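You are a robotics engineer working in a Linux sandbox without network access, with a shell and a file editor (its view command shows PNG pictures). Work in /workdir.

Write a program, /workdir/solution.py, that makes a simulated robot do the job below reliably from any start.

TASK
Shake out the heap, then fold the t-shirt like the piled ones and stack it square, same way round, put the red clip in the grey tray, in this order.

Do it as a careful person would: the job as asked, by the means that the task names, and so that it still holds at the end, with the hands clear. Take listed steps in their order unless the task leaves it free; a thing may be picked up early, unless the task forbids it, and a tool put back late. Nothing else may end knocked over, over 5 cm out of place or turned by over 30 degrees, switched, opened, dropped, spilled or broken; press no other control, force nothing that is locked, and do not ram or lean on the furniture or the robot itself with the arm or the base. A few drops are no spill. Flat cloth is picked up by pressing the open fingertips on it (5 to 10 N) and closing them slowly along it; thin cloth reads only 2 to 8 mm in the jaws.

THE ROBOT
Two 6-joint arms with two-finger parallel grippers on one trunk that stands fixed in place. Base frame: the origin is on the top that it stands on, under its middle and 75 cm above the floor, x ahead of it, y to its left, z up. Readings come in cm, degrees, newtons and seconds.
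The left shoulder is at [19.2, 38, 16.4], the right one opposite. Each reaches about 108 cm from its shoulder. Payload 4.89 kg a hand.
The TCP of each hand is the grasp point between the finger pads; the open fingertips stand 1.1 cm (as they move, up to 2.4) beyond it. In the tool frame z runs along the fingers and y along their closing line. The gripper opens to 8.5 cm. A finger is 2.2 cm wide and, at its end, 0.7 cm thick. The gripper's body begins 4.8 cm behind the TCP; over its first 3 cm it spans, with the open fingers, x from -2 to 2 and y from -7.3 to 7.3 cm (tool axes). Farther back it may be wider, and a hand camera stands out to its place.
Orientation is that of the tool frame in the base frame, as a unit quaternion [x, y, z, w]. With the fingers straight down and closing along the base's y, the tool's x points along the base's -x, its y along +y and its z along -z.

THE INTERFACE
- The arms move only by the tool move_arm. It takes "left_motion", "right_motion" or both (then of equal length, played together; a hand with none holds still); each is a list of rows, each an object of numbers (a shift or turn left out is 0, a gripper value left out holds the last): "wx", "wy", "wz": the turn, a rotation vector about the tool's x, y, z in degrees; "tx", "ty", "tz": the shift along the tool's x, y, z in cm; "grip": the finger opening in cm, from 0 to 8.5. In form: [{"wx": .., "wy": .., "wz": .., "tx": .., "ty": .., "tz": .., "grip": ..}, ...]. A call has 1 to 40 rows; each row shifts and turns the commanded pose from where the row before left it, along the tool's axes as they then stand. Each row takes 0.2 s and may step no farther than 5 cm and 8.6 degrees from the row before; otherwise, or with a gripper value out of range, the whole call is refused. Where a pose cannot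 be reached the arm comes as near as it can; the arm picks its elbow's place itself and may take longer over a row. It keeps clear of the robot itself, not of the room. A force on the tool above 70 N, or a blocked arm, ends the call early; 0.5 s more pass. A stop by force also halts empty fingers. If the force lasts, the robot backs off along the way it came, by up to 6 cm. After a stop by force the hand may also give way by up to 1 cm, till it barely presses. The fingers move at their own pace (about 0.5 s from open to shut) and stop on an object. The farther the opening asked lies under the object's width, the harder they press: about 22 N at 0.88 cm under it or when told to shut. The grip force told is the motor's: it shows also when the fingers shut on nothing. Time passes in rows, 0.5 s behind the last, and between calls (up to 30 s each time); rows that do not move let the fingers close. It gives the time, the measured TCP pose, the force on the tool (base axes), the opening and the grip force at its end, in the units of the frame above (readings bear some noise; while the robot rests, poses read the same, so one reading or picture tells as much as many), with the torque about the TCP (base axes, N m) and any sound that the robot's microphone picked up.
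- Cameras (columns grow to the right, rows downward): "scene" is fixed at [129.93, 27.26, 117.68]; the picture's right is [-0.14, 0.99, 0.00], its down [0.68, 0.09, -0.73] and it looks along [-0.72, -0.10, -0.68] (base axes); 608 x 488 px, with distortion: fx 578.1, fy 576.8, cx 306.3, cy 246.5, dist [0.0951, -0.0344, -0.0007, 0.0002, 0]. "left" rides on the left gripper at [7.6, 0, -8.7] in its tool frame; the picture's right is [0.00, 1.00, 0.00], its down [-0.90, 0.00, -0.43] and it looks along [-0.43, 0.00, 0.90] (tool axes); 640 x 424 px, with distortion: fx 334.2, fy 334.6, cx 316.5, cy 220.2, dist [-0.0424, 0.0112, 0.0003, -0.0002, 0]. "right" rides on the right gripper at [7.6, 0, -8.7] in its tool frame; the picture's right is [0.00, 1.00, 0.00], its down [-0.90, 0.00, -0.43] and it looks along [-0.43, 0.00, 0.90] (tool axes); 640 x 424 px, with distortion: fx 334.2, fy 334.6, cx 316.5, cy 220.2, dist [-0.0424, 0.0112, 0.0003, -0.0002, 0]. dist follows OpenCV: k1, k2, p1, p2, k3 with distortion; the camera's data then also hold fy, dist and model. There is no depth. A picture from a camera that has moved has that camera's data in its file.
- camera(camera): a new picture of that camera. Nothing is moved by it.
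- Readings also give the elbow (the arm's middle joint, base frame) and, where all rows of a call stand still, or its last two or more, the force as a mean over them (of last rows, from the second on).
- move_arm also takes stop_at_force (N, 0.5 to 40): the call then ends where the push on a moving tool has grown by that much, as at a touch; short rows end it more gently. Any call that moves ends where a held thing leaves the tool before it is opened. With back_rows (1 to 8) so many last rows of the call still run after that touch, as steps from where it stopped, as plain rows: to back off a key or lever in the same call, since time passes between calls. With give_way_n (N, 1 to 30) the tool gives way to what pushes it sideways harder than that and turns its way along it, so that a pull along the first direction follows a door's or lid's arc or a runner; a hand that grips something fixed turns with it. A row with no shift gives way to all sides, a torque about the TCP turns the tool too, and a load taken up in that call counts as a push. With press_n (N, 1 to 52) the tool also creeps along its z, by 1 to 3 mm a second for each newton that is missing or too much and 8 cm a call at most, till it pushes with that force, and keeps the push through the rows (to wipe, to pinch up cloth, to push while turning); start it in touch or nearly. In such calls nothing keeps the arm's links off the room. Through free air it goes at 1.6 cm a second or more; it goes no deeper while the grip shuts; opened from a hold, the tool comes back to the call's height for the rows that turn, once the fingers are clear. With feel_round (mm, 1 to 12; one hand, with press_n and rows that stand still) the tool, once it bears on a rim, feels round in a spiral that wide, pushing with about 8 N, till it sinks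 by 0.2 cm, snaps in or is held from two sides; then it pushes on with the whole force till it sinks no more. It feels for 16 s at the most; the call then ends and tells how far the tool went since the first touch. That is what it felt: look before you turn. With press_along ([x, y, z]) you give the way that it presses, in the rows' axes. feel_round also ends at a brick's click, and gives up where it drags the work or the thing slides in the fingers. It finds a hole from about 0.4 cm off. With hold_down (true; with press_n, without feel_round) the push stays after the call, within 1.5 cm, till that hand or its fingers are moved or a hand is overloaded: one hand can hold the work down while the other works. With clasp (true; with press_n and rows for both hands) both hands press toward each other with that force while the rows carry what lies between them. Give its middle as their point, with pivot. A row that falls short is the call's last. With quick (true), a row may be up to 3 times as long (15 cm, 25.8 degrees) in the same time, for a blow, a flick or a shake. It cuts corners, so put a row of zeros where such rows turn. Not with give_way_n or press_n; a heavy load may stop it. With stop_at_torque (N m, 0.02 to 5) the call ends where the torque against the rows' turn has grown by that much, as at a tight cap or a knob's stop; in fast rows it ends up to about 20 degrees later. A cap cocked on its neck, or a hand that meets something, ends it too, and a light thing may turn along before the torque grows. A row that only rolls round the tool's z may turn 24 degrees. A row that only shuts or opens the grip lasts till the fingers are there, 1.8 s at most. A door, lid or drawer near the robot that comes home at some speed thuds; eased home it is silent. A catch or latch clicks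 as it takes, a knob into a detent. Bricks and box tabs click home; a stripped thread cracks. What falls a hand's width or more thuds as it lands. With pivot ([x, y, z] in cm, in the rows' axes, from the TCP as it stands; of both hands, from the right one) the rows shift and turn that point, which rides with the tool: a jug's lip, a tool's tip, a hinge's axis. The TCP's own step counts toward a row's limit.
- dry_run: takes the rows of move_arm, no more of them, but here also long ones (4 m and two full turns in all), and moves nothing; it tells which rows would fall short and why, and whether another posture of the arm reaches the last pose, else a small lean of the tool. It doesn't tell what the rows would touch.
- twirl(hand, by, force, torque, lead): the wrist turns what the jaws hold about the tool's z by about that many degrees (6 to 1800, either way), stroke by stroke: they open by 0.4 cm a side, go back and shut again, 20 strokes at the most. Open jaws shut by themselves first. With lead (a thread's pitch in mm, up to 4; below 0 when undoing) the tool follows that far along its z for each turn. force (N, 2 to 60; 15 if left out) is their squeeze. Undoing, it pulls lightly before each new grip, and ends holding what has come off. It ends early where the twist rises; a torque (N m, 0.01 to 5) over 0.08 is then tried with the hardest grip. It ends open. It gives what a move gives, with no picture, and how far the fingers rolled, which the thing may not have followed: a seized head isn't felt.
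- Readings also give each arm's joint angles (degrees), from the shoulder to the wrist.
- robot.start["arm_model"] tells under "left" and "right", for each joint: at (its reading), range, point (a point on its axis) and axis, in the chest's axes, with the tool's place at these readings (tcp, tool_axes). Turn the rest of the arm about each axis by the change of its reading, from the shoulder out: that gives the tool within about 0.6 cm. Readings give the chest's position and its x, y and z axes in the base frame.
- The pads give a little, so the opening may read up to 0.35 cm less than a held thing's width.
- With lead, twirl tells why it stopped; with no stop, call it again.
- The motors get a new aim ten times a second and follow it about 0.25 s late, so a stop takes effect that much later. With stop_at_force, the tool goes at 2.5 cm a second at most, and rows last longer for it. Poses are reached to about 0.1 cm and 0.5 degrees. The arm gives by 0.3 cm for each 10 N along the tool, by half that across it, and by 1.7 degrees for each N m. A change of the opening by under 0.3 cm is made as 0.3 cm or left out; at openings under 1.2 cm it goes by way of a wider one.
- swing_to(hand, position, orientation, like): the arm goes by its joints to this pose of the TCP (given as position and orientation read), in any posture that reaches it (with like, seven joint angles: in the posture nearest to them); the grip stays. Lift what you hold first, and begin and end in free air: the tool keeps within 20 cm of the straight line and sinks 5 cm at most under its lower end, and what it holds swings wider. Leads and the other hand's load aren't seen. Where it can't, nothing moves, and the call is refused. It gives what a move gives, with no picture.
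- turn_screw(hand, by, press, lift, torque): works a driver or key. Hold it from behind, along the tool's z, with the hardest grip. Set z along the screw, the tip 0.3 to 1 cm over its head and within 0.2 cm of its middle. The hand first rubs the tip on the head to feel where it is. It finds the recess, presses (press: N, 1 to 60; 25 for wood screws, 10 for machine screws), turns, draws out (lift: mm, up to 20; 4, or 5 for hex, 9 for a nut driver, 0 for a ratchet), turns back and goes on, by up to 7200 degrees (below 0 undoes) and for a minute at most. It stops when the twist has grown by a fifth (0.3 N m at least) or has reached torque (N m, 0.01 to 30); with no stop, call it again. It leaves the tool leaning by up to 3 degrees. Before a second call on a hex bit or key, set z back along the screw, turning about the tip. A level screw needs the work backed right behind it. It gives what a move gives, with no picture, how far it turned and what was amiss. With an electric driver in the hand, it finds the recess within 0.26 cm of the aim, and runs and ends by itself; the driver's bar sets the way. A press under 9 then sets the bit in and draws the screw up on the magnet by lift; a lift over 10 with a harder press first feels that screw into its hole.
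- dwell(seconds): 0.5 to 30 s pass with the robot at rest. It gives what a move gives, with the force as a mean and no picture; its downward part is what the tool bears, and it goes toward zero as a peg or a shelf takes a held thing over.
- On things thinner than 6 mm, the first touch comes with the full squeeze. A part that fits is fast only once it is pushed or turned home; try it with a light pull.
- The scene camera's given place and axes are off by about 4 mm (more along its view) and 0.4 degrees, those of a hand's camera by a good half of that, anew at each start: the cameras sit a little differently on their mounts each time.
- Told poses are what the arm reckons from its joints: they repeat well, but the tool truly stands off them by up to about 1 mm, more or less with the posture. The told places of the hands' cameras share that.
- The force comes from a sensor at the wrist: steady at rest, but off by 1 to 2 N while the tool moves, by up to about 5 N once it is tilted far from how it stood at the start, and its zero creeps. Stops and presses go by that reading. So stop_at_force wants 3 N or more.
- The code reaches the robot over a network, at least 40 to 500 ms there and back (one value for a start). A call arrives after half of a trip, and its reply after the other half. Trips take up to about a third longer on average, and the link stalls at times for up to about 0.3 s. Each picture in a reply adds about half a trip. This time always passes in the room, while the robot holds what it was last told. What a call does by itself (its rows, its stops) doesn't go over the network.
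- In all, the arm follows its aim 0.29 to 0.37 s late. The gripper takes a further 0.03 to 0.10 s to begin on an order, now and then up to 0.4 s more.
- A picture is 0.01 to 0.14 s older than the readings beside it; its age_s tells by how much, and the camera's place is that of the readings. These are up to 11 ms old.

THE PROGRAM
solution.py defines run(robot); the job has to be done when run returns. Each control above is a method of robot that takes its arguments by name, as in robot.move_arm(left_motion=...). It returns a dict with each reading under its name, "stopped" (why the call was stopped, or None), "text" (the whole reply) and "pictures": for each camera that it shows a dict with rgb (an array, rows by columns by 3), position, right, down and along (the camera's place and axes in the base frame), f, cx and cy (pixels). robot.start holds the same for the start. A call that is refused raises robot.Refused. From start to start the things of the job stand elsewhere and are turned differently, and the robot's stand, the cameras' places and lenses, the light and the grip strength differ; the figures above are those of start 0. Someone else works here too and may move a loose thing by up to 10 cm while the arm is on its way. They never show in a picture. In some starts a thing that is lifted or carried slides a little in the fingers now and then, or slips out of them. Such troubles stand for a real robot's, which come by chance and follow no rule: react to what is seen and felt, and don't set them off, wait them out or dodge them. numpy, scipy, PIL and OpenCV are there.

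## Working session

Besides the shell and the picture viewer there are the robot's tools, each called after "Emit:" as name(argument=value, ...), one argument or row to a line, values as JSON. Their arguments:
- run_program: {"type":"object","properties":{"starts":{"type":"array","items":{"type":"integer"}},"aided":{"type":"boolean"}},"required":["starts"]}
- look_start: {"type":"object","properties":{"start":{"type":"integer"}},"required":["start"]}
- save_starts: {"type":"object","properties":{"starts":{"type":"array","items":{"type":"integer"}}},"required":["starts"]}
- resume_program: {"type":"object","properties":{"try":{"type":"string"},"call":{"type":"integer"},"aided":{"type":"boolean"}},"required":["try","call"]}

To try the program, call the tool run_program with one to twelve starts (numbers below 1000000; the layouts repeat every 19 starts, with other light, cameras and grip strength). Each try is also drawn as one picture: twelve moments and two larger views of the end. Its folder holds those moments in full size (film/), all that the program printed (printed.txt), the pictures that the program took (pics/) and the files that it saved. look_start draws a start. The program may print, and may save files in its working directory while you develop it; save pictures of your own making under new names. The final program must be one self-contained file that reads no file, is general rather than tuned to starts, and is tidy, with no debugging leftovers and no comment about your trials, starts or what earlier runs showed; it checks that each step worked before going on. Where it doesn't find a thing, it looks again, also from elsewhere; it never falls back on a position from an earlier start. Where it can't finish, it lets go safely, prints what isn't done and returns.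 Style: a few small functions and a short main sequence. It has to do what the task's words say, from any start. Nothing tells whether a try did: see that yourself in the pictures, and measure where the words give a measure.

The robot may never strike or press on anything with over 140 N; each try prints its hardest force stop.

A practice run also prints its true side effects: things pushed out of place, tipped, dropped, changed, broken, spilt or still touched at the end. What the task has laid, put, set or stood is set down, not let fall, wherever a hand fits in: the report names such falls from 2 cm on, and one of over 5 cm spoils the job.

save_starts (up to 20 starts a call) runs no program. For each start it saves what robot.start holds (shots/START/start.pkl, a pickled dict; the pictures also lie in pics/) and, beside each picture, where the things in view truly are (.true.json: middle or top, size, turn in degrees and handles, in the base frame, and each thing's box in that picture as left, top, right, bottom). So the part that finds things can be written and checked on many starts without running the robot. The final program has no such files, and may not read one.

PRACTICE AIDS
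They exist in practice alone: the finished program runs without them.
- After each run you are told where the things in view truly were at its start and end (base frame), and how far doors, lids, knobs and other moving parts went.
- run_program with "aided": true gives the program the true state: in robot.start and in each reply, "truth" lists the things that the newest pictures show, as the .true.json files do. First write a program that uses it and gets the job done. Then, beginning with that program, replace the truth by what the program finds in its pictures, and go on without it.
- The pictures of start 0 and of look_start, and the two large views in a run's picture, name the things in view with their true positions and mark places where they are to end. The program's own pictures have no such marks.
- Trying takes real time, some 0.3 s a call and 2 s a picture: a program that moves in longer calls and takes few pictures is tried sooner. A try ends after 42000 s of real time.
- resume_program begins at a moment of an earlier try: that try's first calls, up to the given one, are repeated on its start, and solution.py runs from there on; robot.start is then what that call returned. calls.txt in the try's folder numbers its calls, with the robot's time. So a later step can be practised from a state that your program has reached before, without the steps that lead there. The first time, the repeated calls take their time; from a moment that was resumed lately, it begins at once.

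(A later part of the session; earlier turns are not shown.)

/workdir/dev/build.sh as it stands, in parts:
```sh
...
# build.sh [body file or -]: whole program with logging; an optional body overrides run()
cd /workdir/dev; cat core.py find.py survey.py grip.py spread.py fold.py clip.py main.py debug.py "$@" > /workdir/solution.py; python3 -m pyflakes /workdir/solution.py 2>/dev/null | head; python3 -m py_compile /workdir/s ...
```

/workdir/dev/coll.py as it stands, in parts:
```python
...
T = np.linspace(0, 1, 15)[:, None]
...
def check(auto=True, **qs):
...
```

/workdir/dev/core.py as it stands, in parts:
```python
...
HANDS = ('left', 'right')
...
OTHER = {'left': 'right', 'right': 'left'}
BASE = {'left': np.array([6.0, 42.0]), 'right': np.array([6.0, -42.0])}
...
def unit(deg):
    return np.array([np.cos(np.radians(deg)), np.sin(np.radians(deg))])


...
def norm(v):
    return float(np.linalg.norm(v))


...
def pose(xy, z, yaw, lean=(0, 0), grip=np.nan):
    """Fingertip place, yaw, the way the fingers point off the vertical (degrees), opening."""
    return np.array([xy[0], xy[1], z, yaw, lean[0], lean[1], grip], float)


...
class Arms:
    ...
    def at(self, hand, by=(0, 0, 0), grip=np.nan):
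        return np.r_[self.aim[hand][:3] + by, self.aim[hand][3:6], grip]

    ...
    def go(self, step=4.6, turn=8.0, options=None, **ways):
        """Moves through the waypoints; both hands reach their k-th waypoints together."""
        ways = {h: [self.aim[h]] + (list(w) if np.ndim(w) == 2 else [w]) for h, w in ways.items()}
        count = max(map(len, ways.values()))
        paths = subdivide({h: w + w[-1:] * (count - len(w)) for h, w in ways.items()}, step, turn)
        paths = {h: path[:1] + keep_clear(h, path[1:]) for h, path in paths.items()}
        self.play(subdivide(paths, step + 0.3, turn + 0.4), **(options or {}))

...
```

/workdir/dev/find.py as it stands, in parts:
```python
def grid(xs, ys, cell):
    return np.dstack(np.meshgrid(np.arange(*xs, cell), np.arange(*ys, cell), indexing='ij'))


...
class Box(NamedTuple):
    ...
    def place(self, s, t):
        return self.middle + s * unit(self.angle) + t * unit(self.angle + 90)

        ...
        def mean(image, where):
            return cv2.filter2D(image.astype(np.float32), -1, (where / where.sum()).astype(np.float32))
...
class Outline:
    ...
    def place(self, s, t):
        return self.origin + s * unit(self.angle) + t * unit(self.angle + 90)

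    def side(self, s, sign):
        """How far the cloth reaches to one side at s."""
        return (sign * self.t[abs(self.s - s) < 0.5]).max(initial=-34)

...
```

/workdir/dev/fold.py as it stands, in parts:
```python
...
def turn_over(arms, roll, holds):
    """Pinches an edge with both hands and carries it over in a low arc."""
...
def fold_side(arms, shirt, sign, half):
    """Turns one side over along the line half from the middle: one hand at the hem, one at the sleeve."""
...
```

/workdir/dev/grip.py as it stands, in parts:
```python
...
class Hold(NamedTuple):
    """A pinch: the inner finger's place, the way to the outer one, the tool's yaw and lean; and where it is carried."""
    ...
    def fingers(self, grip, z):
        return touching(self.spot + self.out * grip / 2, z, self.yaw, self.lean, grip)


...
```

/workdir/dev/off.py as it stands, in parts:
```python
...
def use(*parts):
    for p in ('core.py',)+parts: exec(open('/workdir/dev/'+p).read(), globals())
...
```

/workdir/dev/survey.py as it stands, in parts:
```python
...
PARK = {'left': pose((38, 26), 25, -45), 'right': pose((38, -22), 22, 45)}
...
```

View /workdir/runs/031_start5/film.png

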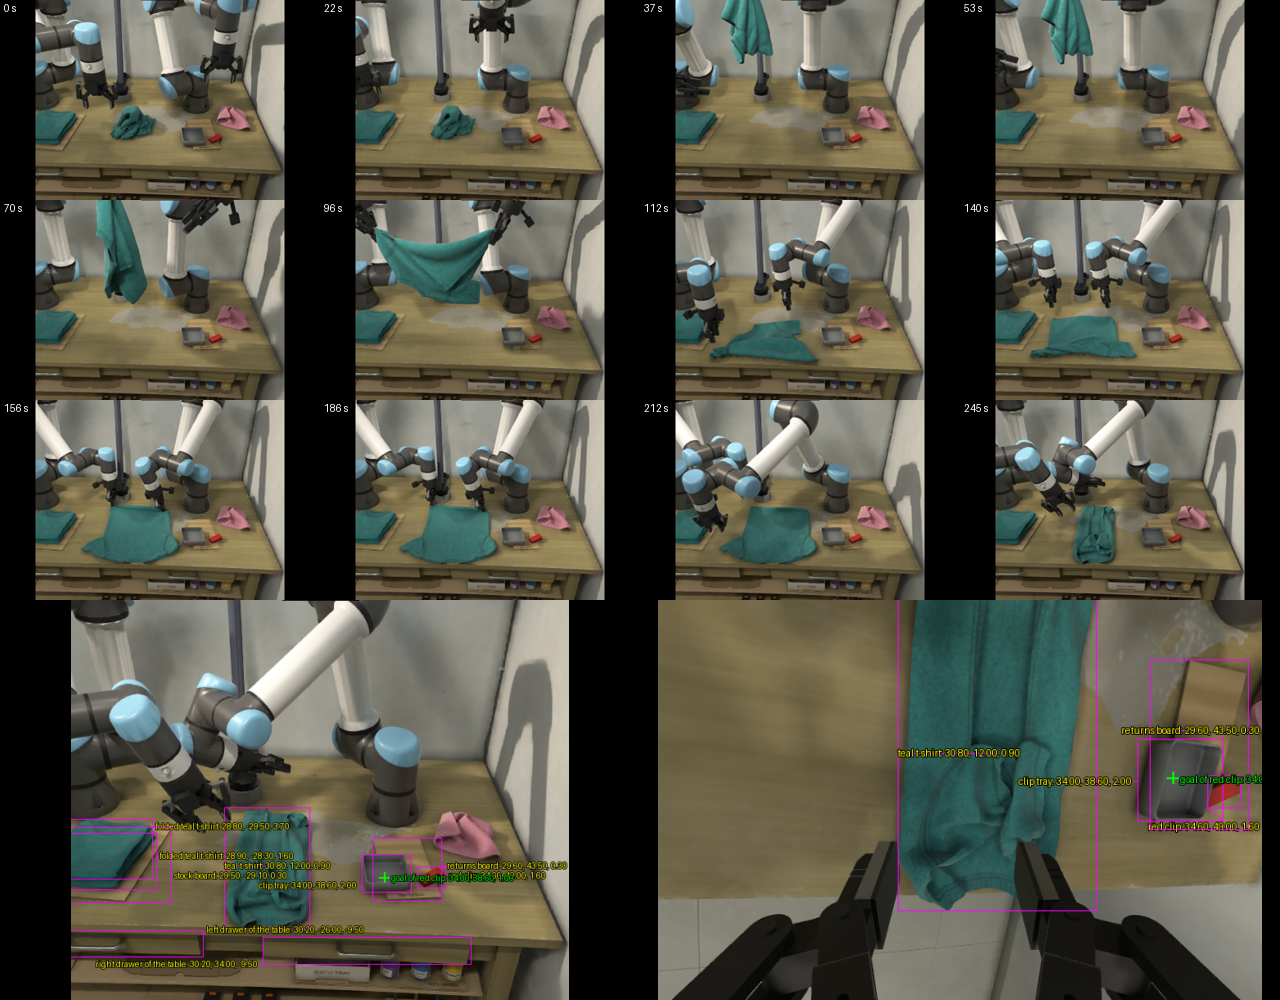

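```bash
cd /workdir; cat dev/orth.py dev/mont.py dev/see.sh dev/off.py dev/coll.py; ls runs/031_start5/pics | head -40; grep room runs/031_start*/log.txt | cut -c1-600
```

```text
import sys, json, os; sys.path.insert(0,'/workdir/dev')
from lib_old import *
def load(f):
    p = json.load(open(f[:-4] + '.json')); p['rgb'] = cv2.imread(f)[..., ::-1].copy(); return Cam(p)
if __name__ == '__main__':
    # orth.py cols x0 x1 y0 y1 res z files...
    cols = int(sys.argv[1]); x0, x1, y0, y1, res, z = map(float, sys.argv[2:8]); ims = []
    for f in sys.argv[8:]:
        im = load(f).ortho(x0, x1, y0, y1, z, res)[..., ::-1].astype(float)
        im = np.clip(im * 190 / np.percentile(im[..., 1], 90), 0, 255).astype(np.uint8).copy()
        for g in range(int(np.ceil(x0 / 5)) * 5, int(x1), 5):
            cv2.putText(im, str(g), (0, int((g - x0) / res) + 4), 0, 0.35, (255, 255, 255), 1)
            for k in range(int(np.ceil(y0 / 5)) * 5, int(y1), 5): cv2.circle(im, (int((k - y0) / res), int((g - x0) / res)), 1, (255, 255, 255), -1)
        for k in range(int(np.ceil(y0 / 10)) * 10, int(y1), 10): cv2.putText(im, str(k), (int((k - y0) / res) - 6, im.shape[0] - 3), 0, 0.35, (255, 255, 255), 1)
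        cv2.putText(im, f.split('/')[1] + ' ' + os.path.basename(f)[:-4], (20, 12), 0, 0.4, (0, 255, 255), 1); ims.append(im)
    while len(ims) % cols: ims.append(ims[0] * 0)
    cv2.imwrite('/workdir/view/a.png', np.vstack([np.hstack(ims[i:i + cols]) for i in range(0, len(ims), cols)]))
import sys, glob, cv2, numpy as np, os
# usage: mont.py out cols width files...
out, cols, w = sys.argv[1], int(sys.argv[2]), int(sys.argv[3])
ims = []
for f in sys.argv[4:]:
    im = cv2.imread(f); s = w / im.shape[1]
    im = cv2.resize(im, None, fx=s, fy=s, interpolation=cv2.INTER_AREA if s < 1 else cv2.INTER_CUBIC)[:, :w]
    g = float(os.environ.get('GAIN', 1)); im = np.clip(im * g, 0, 255).astype(np.uint8)
    lab = os.path.basename(f)[:-4]
    if os.environ.get('DIRS'): lab = f.split('/')[1].split('_', 1)[-1] + ' ' + lab
    cv2.putText(im, lab, (3, 14), 0, 0.45, (0, 255, 255), 1); ims.append(im)
h = max(i.shape[0] for i in ims)
ims = [cv2.copyMakeBorder(i, 0, h - i.shape[0], 0, w - i.shape[1], 0) for i in ims]
while len(ims) % cols: ims.append(ims[0] * 0)
cv2.imwrite('/workdir/view/' + out + '.png', np.vstack([np.hstack(ims[i:i + cols]) for i in range(0, len(ims), cols)]))
#!/bin/bash
# see.sh RUN n : log + last n right-camera orthos + last scene picture
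cd /workdir; R=runs/$1; cut -c1-${W:-170} $R/log.txt | tail -${T:-40}; rm -f view/a.png view/b.png
python3 dev/orth.py ${2:-1} ${BOX:-2 56 -20 36} ${RES:-0.1} ${Z:-0.3} $(ls $R/pics/*${CAM:-left}.png | tail -${2:-1})
import json, glob, sys, time
notes=[]
def say(*a): notes.append(' '.join(map(str,a)))
def use(*parts):
    for p in ('core.py',)+parts: exec(open('/workdir/dev/'+p).read(), globals())
def load(f):
    p=json.load(open(f[:-4]+'.json')); p['rgb']=cv2.imread(f)[...,::-1].copy(); return Picture(p)
def pics(run, cam): return sorted(glob.glob(f'/workdir/runs/{run}/pics/*{cam}.png'))
import sys; sys.path.insert(0, '/workdir/dev')
from core import *
M = np.diag([1., -1, 1])
def links(hand, q):
    p, R = tool(q); A = R.as_matrix()
    if hand == 'left': p = M @ p; A = M @ A @ M
    z = A[:, 2]; w2 = p - 24.2 * z; base = np.array([6, -42, 16.4]); d = w2 - base; r = np.hypot(*d[:2])
    if r < 13.3: return None
    q1 = np.arctan2(d[1], d[0]) - np.arcsin(13.3 / r)
    u = np.array([np.cos(q1), np.sin(q1), 0]); n = np.array([-u[1], u[0], 0]); up = np.array([0, 0, 1.])
    a5 = np.cross(z, n); a5 /= np.linalg.norm(a5); w1 = w2 - 10 * a5 - 13.3 * n
    f, h = (w1 - base) @ u, (w1 - base)[2]; D = np.hypot(f, h)
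    if D > 81.3 or D < 11.8: return None
    el = np.arctan2(h, f) + np.arccos((42.5**2 + D * D - 39.2**2) / (85 * D))
    e = base + 42.5 * (np.cos(el) * u + np.sin(el) * up); x, y = A[:, 0], A[:, 1]
    x0 = -a5; q6 = np.degrees(np.arctan2(np.cross(x0, x) @ z, x0 @ x))
    L = dict(base=(base - 10 * up, base + 2 * up, 6.5), shoulder=(base, base + 14 * n, 6.2), upper=(base + 13.8 * n, e + 13.8 * n, 5.2), elbow=(e + 14 * n, e, 6.0), fore=(e + 0.7 * n, w1 + 0.7 * n, 4.0),
             w1=(w1, w1 + 13.3 * n, 4.0), w2=(w1 + 13.3 * n - 2 * a5, w2, 4.0), w3=(w2 - 2 * z, p - 10 * z, 4.0), bar=(p - 6 * z - 5 * y, p - 6 * z + 5 * y, 2.3), fing=(p - 5 * z, p + 1 * z, 1.5), cam=(p - 10 * z + 4 * x, p - 9.5 * z + 8 * x, 2.5))
    if hand == 'left': L = {k: (M @ a, M @ b, r) for k, (a, b, r) in L.items()}
    return L, round(q6), round(D), round(np.degrees(q1))
T = np.linspace(0, 1, 15)[:, None]
def gap(a, b):
    P = a[0] + T * (a[1] - a[0]); d = b[1] - b[0]; t = np.clip((P - b[0]) @ d / (d @ d), 0, 1)
    return np.linalg.norm(P - b[0] - t[:, None] * d, axis=1).min() - a[2] - b[2]
POLE = dict(pole=(np.zeros(3), np.array([0, 0, 150.]), 2.0), foot=(np.array([0, 0, 0.]), np.array([0, 0, 2.]), 5.0))
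def check(auto=True, **qs):
    out = []; Ls = {}; info = []
    for h, q in qs.items():
        if auto: q = leaned(h, q, lean_needed(h, q))
        r = links(h, q)
        if r is None: return -99, h + ' unreachable'
        L = Ls[h] = r[0]; info.append(f'{h[0]}: q1={r[3]} q6={r[1]} D={r[2]} room={elbow_room(h, q):.0f}')
        out += [(gap(L[a], b), f'{h[0]}.{a}-{k}') for a in L if a != 'base' for k, b in POLE.items()]
        out += [(gap(L[a], L[b]), f'{h[0]}.{a}-{b}') for a in ('w2', 'w3', 'bar', 'fing', 'cam') for b in ('base', 'shoulder', 'upper')]
        out += [(gap(L[a], L['fore']), f'{h[0]}.{a}-fore') for a in ('bar', 'cam', 'fing')]
    if len(Ls) == 2: out += [(gap(a, b), f'l.{i}-r.{j}') for i, a in Ls['left'].items() for j, b in Ls['right'].items()]
    g, w = min(out); return round(g, 1), w + '  ' + ' '.join(info)
def tcp(p, yaw, lean=(0, 0)):
    q = pose(p, p[2], yaw, lean); q[:3] += rotation(q).apply([0, 0, TIP]); return q
if __name__ == '__main__':
    print('limit', check(False, left=tcp((17.1, 20, 12.3), -180, (-26, 0)), right=tcp((39.3, 20.2, 13.3), 0, (0, 5))))
    print('limit', check(False, left=tcp((17.1, 20, 12.3), -180, (-26, 0)), right=tcp((39.3, 20.2, 13.3), 0)))
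    for p, yaw, l, d, res in (((11, 24), 0, 28, 180, '2.4'), ((14, 24), 0, 22, 180, '1.1'), ((14, 28), 0, 28, 180, '3.1'), ((11, 28), -45, 26, 135, '0.4'), ((11, 24), -45, 20, 135, 'ok'), ((14, 31), -45, 26, 135, 'ok'), ((11, 28), -180, 36, 180, 'j6'), ((11, 28), 135, 26, 135, 'ok')):
        print(res, check(False, left=touching(p, 0.1, yaw, l * unit(d), 4)))
    for p, yaw, res in (((10, 0), 0, '1.0'), ((10, 5), 0, 'ok'), ((10, -4), 0, 'ok'), ((13, 0), 0, 'ok')): print(res, check(False, right=touching(p, 0.1, yaw, (0, 0), 4)))
    for c, yaw, res in (((49, 8, 2.6), 0, 'ok'), ((28, 8, 20), 0, 'ok'), ((18, -30, 7), 0, 'no'), ((44, -30, 28), 0, 'ok'), ((19, -33, 7), 20, 'no'), ((38, -24, 28), 20, 'ok'), ((17, -9, 7), -30, 'ok'), ((38, -22, 28), -30, 'ok')):
        print(res, c, check(False, **{h: tcp(np.array(c) + np.r_[SIDE[h] * 7.3 * unit(90 + yaw), 0], yaw - 90 * SIDE[h]) for h in HANDS}))
000_left.json
000_left.png
000_right.json
000_right.png
000_scene.json
000_scene.png
003_left.json
003_left.png
006_right.json
006_right.png
012_right.json
012_right.png
015_left.json
015_left.png
017_left.json
017_left.png
025_right.json
025_right.png
027_right.json
027_right.png
030_right.json
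030_right.png
035_right.json
035_right.png
038_right.json
038_right.png
040_right.json
040_right.png
047_left.json
047_left.png
050_left.json
050_left.png
052_left.json
052_left.png
063_left.json
063_left.png
077_left.json
077_left.png
092_left.json
092_left.png
runs/031_start0/log.txt:room Room(edge=50.600000000000236, pile=Box(middle=array([ 31.26643023, -24.805428  ]), angle=np.float64(-1.5826095655928831), length=np.float64(21.925465614034596), width=np.float64(17.726408829032373), top=np.float64(4.56578217938198)), lane=Box(middle=array([13.07837084,  7.        ]), angle=10, length=0, width=0, top=0.0))
runs/031_start4/log.txt:room Room(edge=45.40000000000016, pile=Box(middle=array([ 26.40175527, -20.76789703]), angle=np.float64(13.420867860922385), length=np.float64(21.832401071039016), width=np.float64(17.461957522039512), top=np.float64(4.5557824102213)), lane=Box(middle=array([11.17839195,  8.5       ]), angle=2, length=0, width=0, top=0.0))
runs/031_start5/log.txt:room Room(edge=50.40000000000023, pile=Box(middle=array([ 29.10553093, -29.31841808]), angle=np.float64(-3.755499594915388), length=np.float64(21.566524457611422), width=np.float64(17.450926064850005), top=np.float64(4.585796318183084)), lane=Box(middle=array([10.46, 11.  ]), angle=-6, length=0, width=0, top=0.0))
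```

```bash
cd /workdir; python3 dev/orth.py 4 2 56 -22 40 0.17 0.3 $(for s in 5 0; do ls runs/031_start$s/pics/*left.png | tail -n +8 | head -5; done; ls runs/031_start4/pics/*left.png | tail -1); ls runs/031_start0/pics/*left.png | tail -n +8
```

```text
runs/031_start0/pics/062_left.png
runs/031_start0/pics/076_left.png
runs/031_start0/pics/090_left.png
runs/031_start0/pics/093_left.png
```

View /workdir/view/a.png

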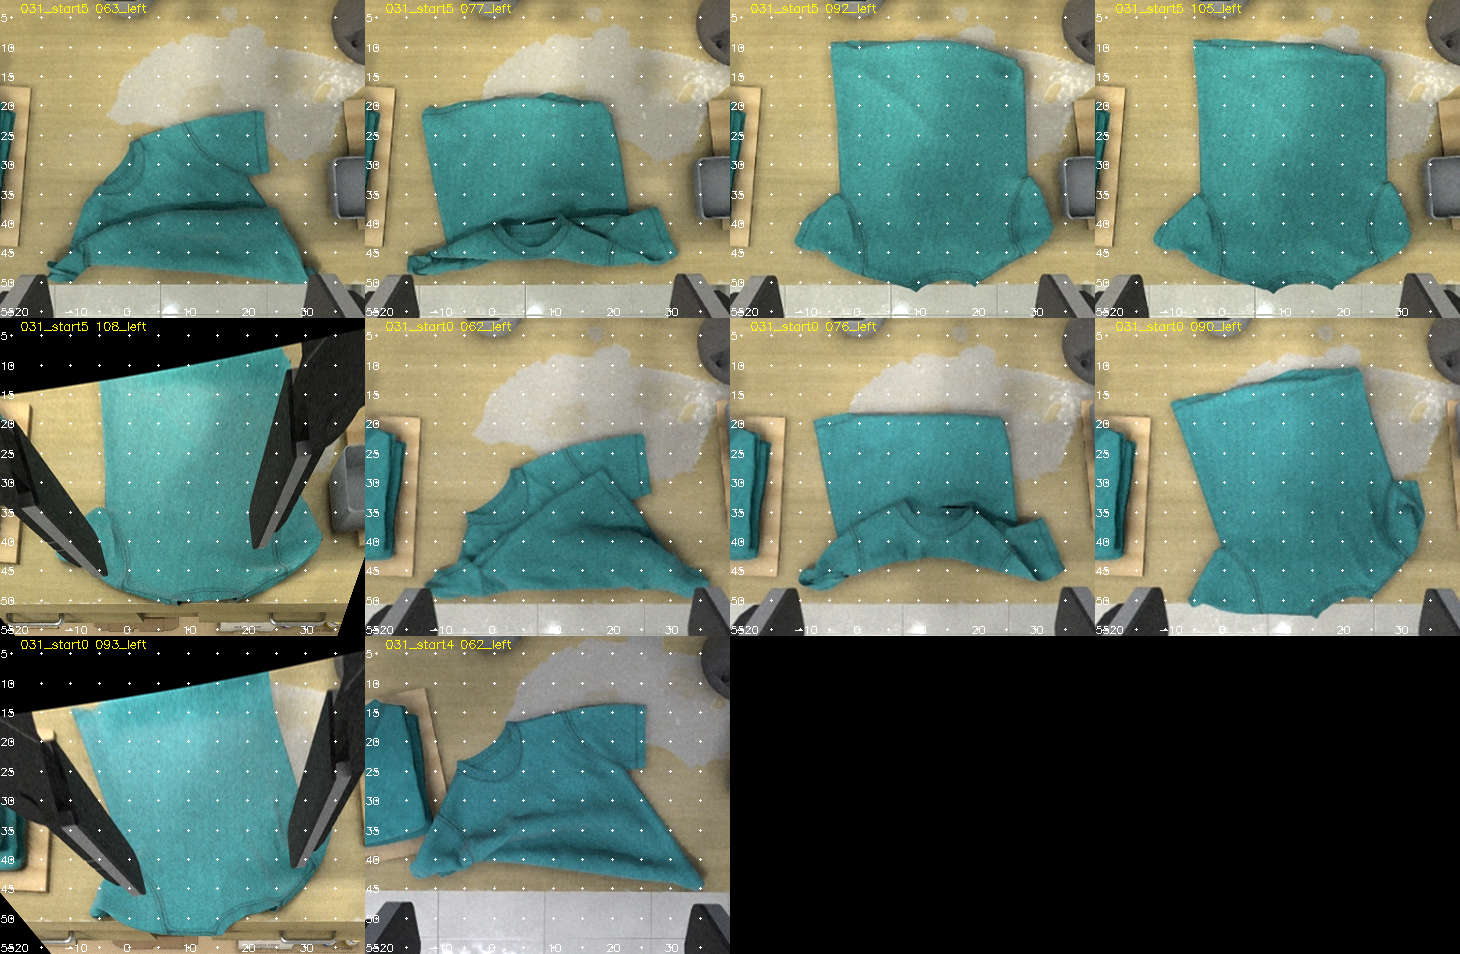

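```bash
cd /workdir; cat dev/layouts.py | head -30; python3 dev/layouts.py 2>&1 | cut -c1-220 | head -24; cat dev/exp.py; grep -n "move" runs/029_start5/log.txt | cut -c1-150 | head -24
```

```text
import json, glob, numpy as np, cv2
S=3.0; tiles=[]
for s in range(19):
    things={}
    for f in glob.glob(f'shots/{s}/pics/*.true.json'):
        for t in json.load(open(f))['things']:
            things[(t['name'], tuple(t.get('centre', t.get('top'))))]=t
    im=np.full((int(75*S),int(140*S),3),255,np.uint8)
    P=lambda x,y:(int((y+55)*S),int((x+15)*S))
    for g in range(-50,90,10): cv2.line(im,P(-15,g),P(60,g),(230,230,230) if g else (180,180,180),1)
    for g in range(0,60,10): cv2.line(im,P(g,-55),P(g,85),(230,230,230),1)
    for c,r in (((6,42),7.5),((6,-42),7.5),((0,0),5)): cv2.circle(im,P(*c),int(r*S),(80,80,80),-1)
    out=[]
    for (n,c),t in sorted(things.items(), key=lambda e:e[0][1][2]):
        col={'red clip':(0,0,255),'folded teal t-shirt':(140,140,0),'clip tray':(100,100,100),'teal t-shirt':(0,160,0),'washcloth':(200,100,255)}.get(n,(0,140,200))
        if 'corners' in t: pts=[P(*p[:2]) for p in t['corners']]
        elif 'centre' in t and 'size' in t:
            a=np.radians(t.get('yaw',0)); u=np.array([np.cos(a),np.sin(a)]); v=np.array([-u[1],u[0]])
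            pts=[P(*(np.array(c[:2])+i*u*t['size'][0]/2+j*v*t['size'][1]/2)) for i,j in ((1,1),(1,-1),(-1,-1),(-1,1))]
        else: continue
        cv2.polylines(im,[np.array(pts)],True,col,2)
    cv2.putText(im,str(s),(3,18),0,0.7,(0,0,0),2); cv2.rectangle(im,(0,0),(im.shape[1]-1,im.shape[0]-1),(0,0,0),1)
    tiles.append(im)
tiles.append(tiles[0]*0)
cv2.imwrite('view/a.png',np.vstack([np.hstack(tiles[i:i+4]) for i in range(0,20,4)]))


def view(a, xy=(38, 10)):
    a.go(right=pose((38, -22), 22, 45), left=[pose((38, 24), 25, -45), overhead(xy, 62)])
    return a.look('left')

def show(sh):
    say('shape', sh.origin.round(1), round(sh.angle, 1), [(s, round(float(sh.side(s, 1)), 1), round(float(sh.side(s, -1)), 1)) for s in range(2, 42, 6)], round(sh.s.min(), 1), round(sh.s.max(), 1))

def pair(mid, z, angle, half, lean=0, grip=np.nan, spread=4):
    u, v = unit(angle), unit(angle + 90)
    return {h: pose(np.array(mid) + SIDE[h] * half * v, z, angle - 90 * SIDE[h], lean * u - SIDE[h] * spread * v, grip) for h in HANDS}

def both(a, *pairs, **kw):
    a.go(**{h: [p[h] for p in pairs] for h in HANDS}, **kw)

def transfer(a, sh, c, ang):
    u, v, w = unit(sh.angle), unit(sh.angle + 90), unit(ang)
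    c = np.array(c)
    both(a, pair(sh.place(4, 0), 22, sh.angle, 9), pair(sh.place(0, 0), 10, sh.angle, 6.5, 12))
    pinch(a, opening=5.5, **{h: (sh.place(sh.end(SIDE[h] * 6.2, -1) + 3.2, SIDE[h] * 6.2), -u, sh.angle - 90 * SIDE[h], 12 * u - SIDE[h] * 4 * v) for h in HANDS})
    both(a, pair(sh.place(5, 0), 8, sh.angle, 6.2, 6), pair(sh.place(14, 0), 22, sh.angle, 6.2, -10), pair(sh.place(14, 0), 31, sh.angle, 6.2, -25))
    a.look('scene')
    both(a, pair((24, -10), 31, ang, 6.2, -35), pair(c - 11 * w, 31, ang, 6.2, -50))
    both(a, pair(c - 11 * w, 25, ang, 6.2, -50), pair(c - 4 * w, 22, ang, 6.2, -45), pair(c + 3 * w, 15, ang, 6.2, -40), pair(c + 7.5 * w, 9, ang, 6.2, -40), pair(c + 9.0 * w, 6, ang, 6.2, -40))
    let_go(a, left=w, right=w)
    a.go(left=pose((40, 10), 25, -45), right=[pose((42, -32), 25, 45), overhead((33, -28), 45)])
    a.look('right'); a.look('scene')
1:[1] move t=73 (12s) L [12.8 22.9  4.5] F[ 2.  1. -1.] w0.32 R [12.9 -5.8  4.3] F[ 2. -0.  0.] w0.24 
2:[2] move t=74 (9s) L [11.1 22.6 12.2] F[ 2.  1. -1.] w3.00 R [11.1 -5.8 12.3] F[ 0. -0. -2.] w2.97 
3:[3] move t=76 (1s) L [25.5 24.5 17.4] F[ 1.  1. -0.] w3.00 R [25.  -7.  17.4] F[ 0. -1. -1.] w2.97 
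4:[4] move t=80 (4s) L [41.   9.8 50.9] F[ 1.  0. -0.] w8.48 R [ 38.1 -22.   24.5] F[-0. -1. -2.] w2.97 
7:[6] move t=83 (2s) L [41.9 23.9 27.6] F[0. 0. 0.] w8.48 
9:[7] move t=86 (3s) L [44.6 22.9 18.5] F[1. 0. 0.] w8.48 R [13.8 -7.5 10.4] F[ 1. -0. -0.] w2.97 
10:[8] move t=88 (2s) L [ 44.5 -10.4  12.4] F[1. 0. 0.] w8.48 
11:[9] move t=90 (2s) L [ 44.5 -10.5   7.5] F[ 0. -0.  0.] w4.00 R [13.8 -7.5  7.6] F[ 1. -1. -1.] w4.05 
12:[10] move t=92 (9s) L [ 44.5 -10.4   2.9] F[-1. -0.  6.] w4.00 R [13.8 -7.4  2.7] F[ 0. -1.  1.] w4.08 
13:[11] move t=94 (26s) L [44.5 -8.5  3. ] F[ 0. -1.  4.] w0.41 R [13.8 -5.4  2.8] F[ 0. -2.  3.] w0.32 
14:[12] move t=96 (29s) L [44.1  8.2  4.4] F[-0. -2.  2.] w0.41 R [13.6  5.   3.8] F[ 2. -1. -1.] w0.32 
15:[13] move t=98 (13s) L [44.  11.2 12.3] F[-0. -2.  0.] w2.97 R [13.5  8.  11.8] F[ 1. -0. -2.] w2.97 
16:[14] move t=100 (1s) L [43.9 28.9 20.6] F[ 0. -0.  0.] w2.97 
17:[15] move t=102 (1s) R [32.1 -7.  20.6] F[-0. -0. -2.] w2.97 
19:[16] move t=105 (2s) L [14.5 23.8 10.1] F[ 2.  0. -0.] w2.97 R [44.7 -4.9 18.4] F[-0. -1.  0.] w2.97 
20:[17] move t=108 (2s) R [42.6 32.8 12.5] F[ 1. -1. -0.] w2.97 
21:[18] move t=109 (1s) L [14.5 23.8  7.6] F[2. 0. 1.] w3.97 R [42.6 32.9  7.7] F[ 1. -0. -0.] w4.08 
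22:[19] move t=110 (5s) L [14.5 23.8  2.6] F[1. 1. 4.] w4.00 R [42.6 32.9  2.8] F[ 1. -1.  0.] w4.08 
23:[20] move t=113 (23s) L [13.9 21.9  2.8] F[3. 2. 5.] w0.19 R [42.6 30.9  2.8] F[0. 0. 2.] w0.27 
24:[21] move t=116 (26s) L [13.9 12.   3.5] F[ 3.  1. -0.] w0.19 R [43.1  5.9  4.4] F[ 1. -2.  2.] w0.27 
25:[22] move t=118 (11s) L [13.9  9.  11.5] F[ 3.  1. -1.] w3.05 R [43.2  2.8 12.3] F[ 0. -1. -1.] w3.00 
26:[23] move t=120 (1s) R [ 44.1 -10.9  20.5] F[ 1.  0. -1.] w3.00 
27:[24] move t=122 (2s) L [32.  24.9 20.5] F[ 0.  0. -0.] w3.05 
28:[25] move t=126 (3s) L [40.9  9.9 50.9] F[ 1.  1. -0.] w8.53 R [ 38.2 -21.9  24.4] F[ 1. -0. -1.] w3.00 
```

View /workdir/view/a.png

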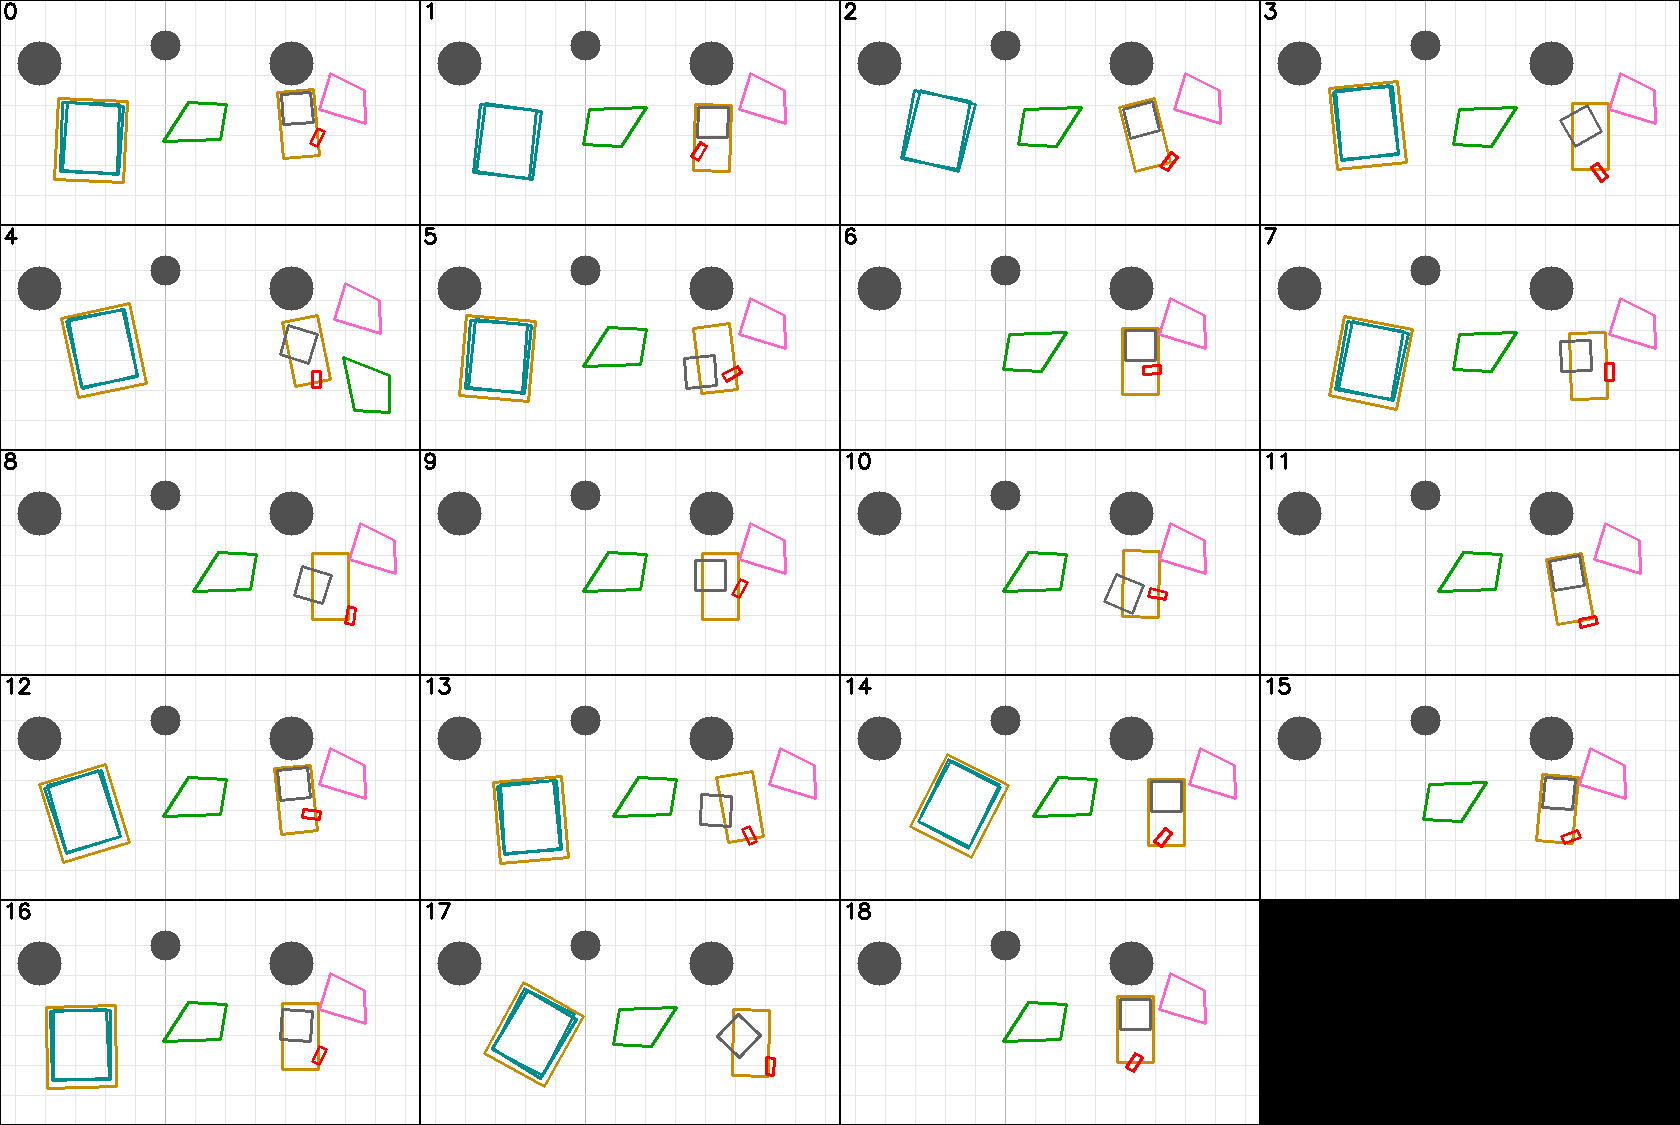

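```bash
cd /workdir/dev; cat > sim.py <<'EOF'
"""offline: run motion code against a fake robot, report the smallest gaps of each call"""
import sys; sys.path.insert(0,'/workdir/dev')
import coll
exec(open('/workdir/dev/off.py').read())
use('find.py','survey.py','grip.py','spread.py','fold.py','clip.py','main.py')
class Fake(Arms):
    def __init__(s, **aim): s.aim=dict(aim); s.gaps=[]; s.w={h:0.3 for h in HANDS}; s.last={}
    def width(s,h): return s.w[h]
    def force(s,h): return np.zeros(3)
    def play(s, paths, **o):
        n=len(next(iter(paths.values()))); worst=(99,'')
        for i in range(1,n):
            for h in paths: s.aim[h]=paths[h][i]
            g=coll.check(False, **s.aim)
            if g[0]<worst[0]: worst=(g[0],f'row {i}/{n-1} '+g[1].split('  ')[0]+f" L{s.aim['left'][:6].round().astype(int).tolist()} R{s.aim['right'][:6].round().astype(int).tolist()}".replace(', ',','))
        s.gaps.append(worst)
class Shape(Outline):
    def __init__(s, origin, angle, cuff=31, reach=23):
        s.origin,s.angle=np.array(origin,float),angle
        st=grid((0,43.2),(-26,26),0.2).reshape(-1,2); S,T=st.T
        m=(abs(T)<15.8)|((abs(T)<reach)&(abs(S-cuff)<3.5)); s.s,s.t=S[m],T[m]; s.area=m.sum()*.04
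def report(a, below=3):
    for i,g in enumerate(a.gaps):
        if g[0]<below: print('   ',i,*g)
EOF
cat > t1.py <<'EOF'
exec(open('sim.py').read())
for y,cuff,reach in ((10.9,28,19),(8,32,24),(13.5,28,19)):
  for sign in (-1,1):
    a=Fake(**PARK) if sign<0 else a
    a.gaps=[]
    fold_side(a, Shape((9.8,y),0,cuff,reach), sign, 9.0); print(y,cuff,sign); report(a)
EOF
python3 t1.py
```

```text
10.9 28 -1
10.9 28 1
    1 -1.7 row 6/8 l.w3-r.cam L[13,27,9,-20,-38,14] R[37,21,12,0,-16,0]
    2 -0.6 row 2/2 l.w3-r.w2 L[13,27,6,-20,-38,14] R[35,30,5,0,-16,0]
    3 -0.6 row 1/3 l.w3-r.w2 L[13,27,3,-20,-38,14] R[35,30,2,0,-16,0]
    4 -0.6 row 1/6 l.w3-r.w2 L[13,27,0,-20,-38,14] R[35,30,0,0,-16,0]
    5 0.2 row 1/8 l.w3-r.w2 L[12,24,2,-20,-38,18] R[35,27,3,0,-16,4]
    6 0.2 row 2/5 l.w3-r.w2 L[12,14,3,-20,-38,44] R[35,12,3,0,-16,30]
    7 1.9 row 1/4 l.w2-r.cam L[12,12,10,-20,-38,44] R[37,6,12,0,-16,22]
    8 1.7 row 1/6 l.w3-r.cam L[15,15,11,-20,-38,39] R[43,-5,17,0,-16,0]
8 32 -1
8 32 1
13.5 28 -1
    6 1.0 row 4/5 l.shoulder-r.cam L[35,14,6,0,-16,-30] R[12,12,6,0,-16,-30]
    7 2.1 row 3/4 l.upper-r.cam L[41,26,15,0,-16,-8] R[12,12,10,0,-16,-30]
13.5 28 1
    1 -3.9 row 6/8 l.w2-r.cam L[13,29,9,-20,-43,16] R[37,24,12,0,-16,0]
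    2 -0.1 row 2/2 l.w3-r.w2 L[13,29,6,-20,-43,16] R[35,32,5,0,-16,0]
    3 -0.1 row 1/3 l.w3-r.w2 L[13,29,3,-20,-43,16] R[35,32,2,0,-16,0]
    4 -0.1 row 1/6 l.w3-r.w2 L[13,29,1,-20,-43,16] R[35,32,0,0,-16,0]
    5 0.8 row 1/8 l.w3-r.w2 L[12,27,2,-20,-43,19] R[35,30,3,0,-16,4]
    6 1.2 row 1/5 l.w3-r.w2 L[12,17,2,-20,-43,46] R[35,16,2,0,-16,30]
    7 0.4 row 2/4 l.w1-r.cam L[12,15,10,-20,-43,46] R[39,5,14,0,-16,15]
    8 1.1 row 2/6 l.w3-r.cam L[18,20,12,-20,-43,36] R[43,-2,17,0,-16,0]
```

```bash
cd /workdir/dev; cat > t1.py <<'EOF'
exec(open('sim.py').read())
def fold_side(arms, shirt, sign, half, extra=0, back=7, roll=30):
    near = 'left' if sign > 0 else 'right'
    far = OTHER[near]
    out = sign * unit(shirt.angle + 90)
    reach = sign * shirt.t
    cuff = np.clip(shirt.s[reach > reach.max() - 3.5].mean(), 29, 32.5)
    holds = {}
    for hand, s, inset, spare, z in ((near, 2.2, 2.0, 0.0, 1.0), (far, cuff, 2.3, 1.0, 1.6)):
        t = shirt.side(max(s, 3), sign) - inset
        spot = shirt.place(s, sign * t)
        yaw = -20 if (hand, sign) == ('left', 1) else shirt.angle
        if hand == near: lean = np.clip(90 - 3 * norm(spot + 2 * out - BASE[hand]), 16, 46)
        holds[hand] = Hold(spot, sign * unit(yaw + 90), yaw, -(lean if hand == near else max(16, lean-extra)) * unit(yaw), -(2 * (t - half) - spare) * out, z)
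    def over(hand, s, t, z): return pose(shirt.place(s, t), z, holds[hand].yaw, holds[hand].lean)
    aside = {near: over(near, 20, sign*14, 17), far: over(far, 40, -sign*16, 15)}
    arms.go(**{near: [aside[near], holds[near].fingers(4, 8)], far: aside[far]})
    arms.go(**{far: [over(far, 40, sign*18, 11), holds[far].fingers(4, 8)]})
    turn_over(arms, roll, holds)
    arms.go(**{far: [arms.at(far, (back,0,0)), aside[far]]})
    arms.go(**{near: aside[near]})
for extra in (30,10,0):
  print('extra',extra)
  for y,cuff,reach in ((10.9,28,19),(8,32,24),(13.5,28,19),(13.5,32,24)):
   for sign in (-1,1):
    a=Fake(**PARK) if sign<0 else a
    a.gaps=[]
    fold_side(a, Shape((9.8,y),0,cuff,reach), sign, 9.0, extra); print(' ',y,cuff,sign,[(g[0],g[1].split()[2]) for g in a.gaps if g[0]<3])
EOF
python3 t1.py | sed 's/np.float64//g'
```

```text
extra 30
  10.9 28 -1 []
  10.9 28 1 [((2.2), 'l.w3-r.w2'), ((2.2), 'l.w3-r.w2'), ((2.2), 'l.w3-r.w2'), ((2.2), 'l.w3-r.w2'), ((2.6), 'l.w3-r.w2'), ((2.5), 'l.w3-r.w2')]
  8 32 -1 []
  8 32 1 []
  13.5 28 -1 [((1.0), 'l.shoulder-r.cam'), ((1.8), 'l.upper-r.w2')]
  13.5 28 1 [(-99, 'right'), ((2.0), 'l.w3-r.w2'), ((2.0), 'l.w3-r.w2'), ((2.0), 'l.w3-r.w2'), ((2.7), 'l.w1-r.cam'), ((2.6), 'l.w1-r.cam')]
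  13.5 32 -1 [((0.9), 'l.shoulder-r.cam'), ((0.4), 'l.upper-r.w2')]
  13.5 32 1 [(-99, 'right'), ((2.6), 'l.w1-r.cam'), ((2.8), 'l.w3-r.cam')]
extra 10
  10.9 28 -1 []
  10.9 28 1 [(-99, 'right')]
  8 32 -1 []
  8 32 1 []
  13.5 28 -1 [((1.0), 'l.shoulder-r.cam'), ((1.8), 'l.upper-r.w2')]
  13.5 28 1 [(-99, 'right')]
  13.5 32 -1 [((0.9), 'l.shoulder-r.cam'), ((0.4), 'l.upper-r.w2')]
  13.5 32 1 [(-99, 'right'), (-99, 'right'), (-99, 'right'), (-99, 'right'), (-99, 'right')]
extra 0
  10.9 28 -1 []
  10.9 28 1 [(-99, 'right')]
  8 32 -1 []
  8 32 1 [(-99, 'right')]
  13.5 28 -1 [((1.0), 'l.shoulder-r.cam'), ((1.8), 'l.upper-r.w2')]
  13.5 28 1 [(-99, 'right'), (-99, 'right'), (-99, 'right'), (-99, 'right')]
  13.5 32 -1 [((0.9), 'l.shoulder-r.cam'), ((0.4), 'l.upper-r.w2')]
  13.5 32 1 [(-99, 'right'), (-99, 'right'), (-99, 'right'), (-99, 'right'), (-99, 'right')]
```

```bash
cd /workdir; GAIN=1.3 python3 dev/mont.py b 2 640 runs/031_start5/pics/108_left.png runs/031_start0/pics/093_left.png; grep -l . runs/0{1,2}*/log.txt | wc -l; grep -h -o "look [a-z]* \[\[\[.*" runs/02*/log.txt | head -5
```

```text
20
```

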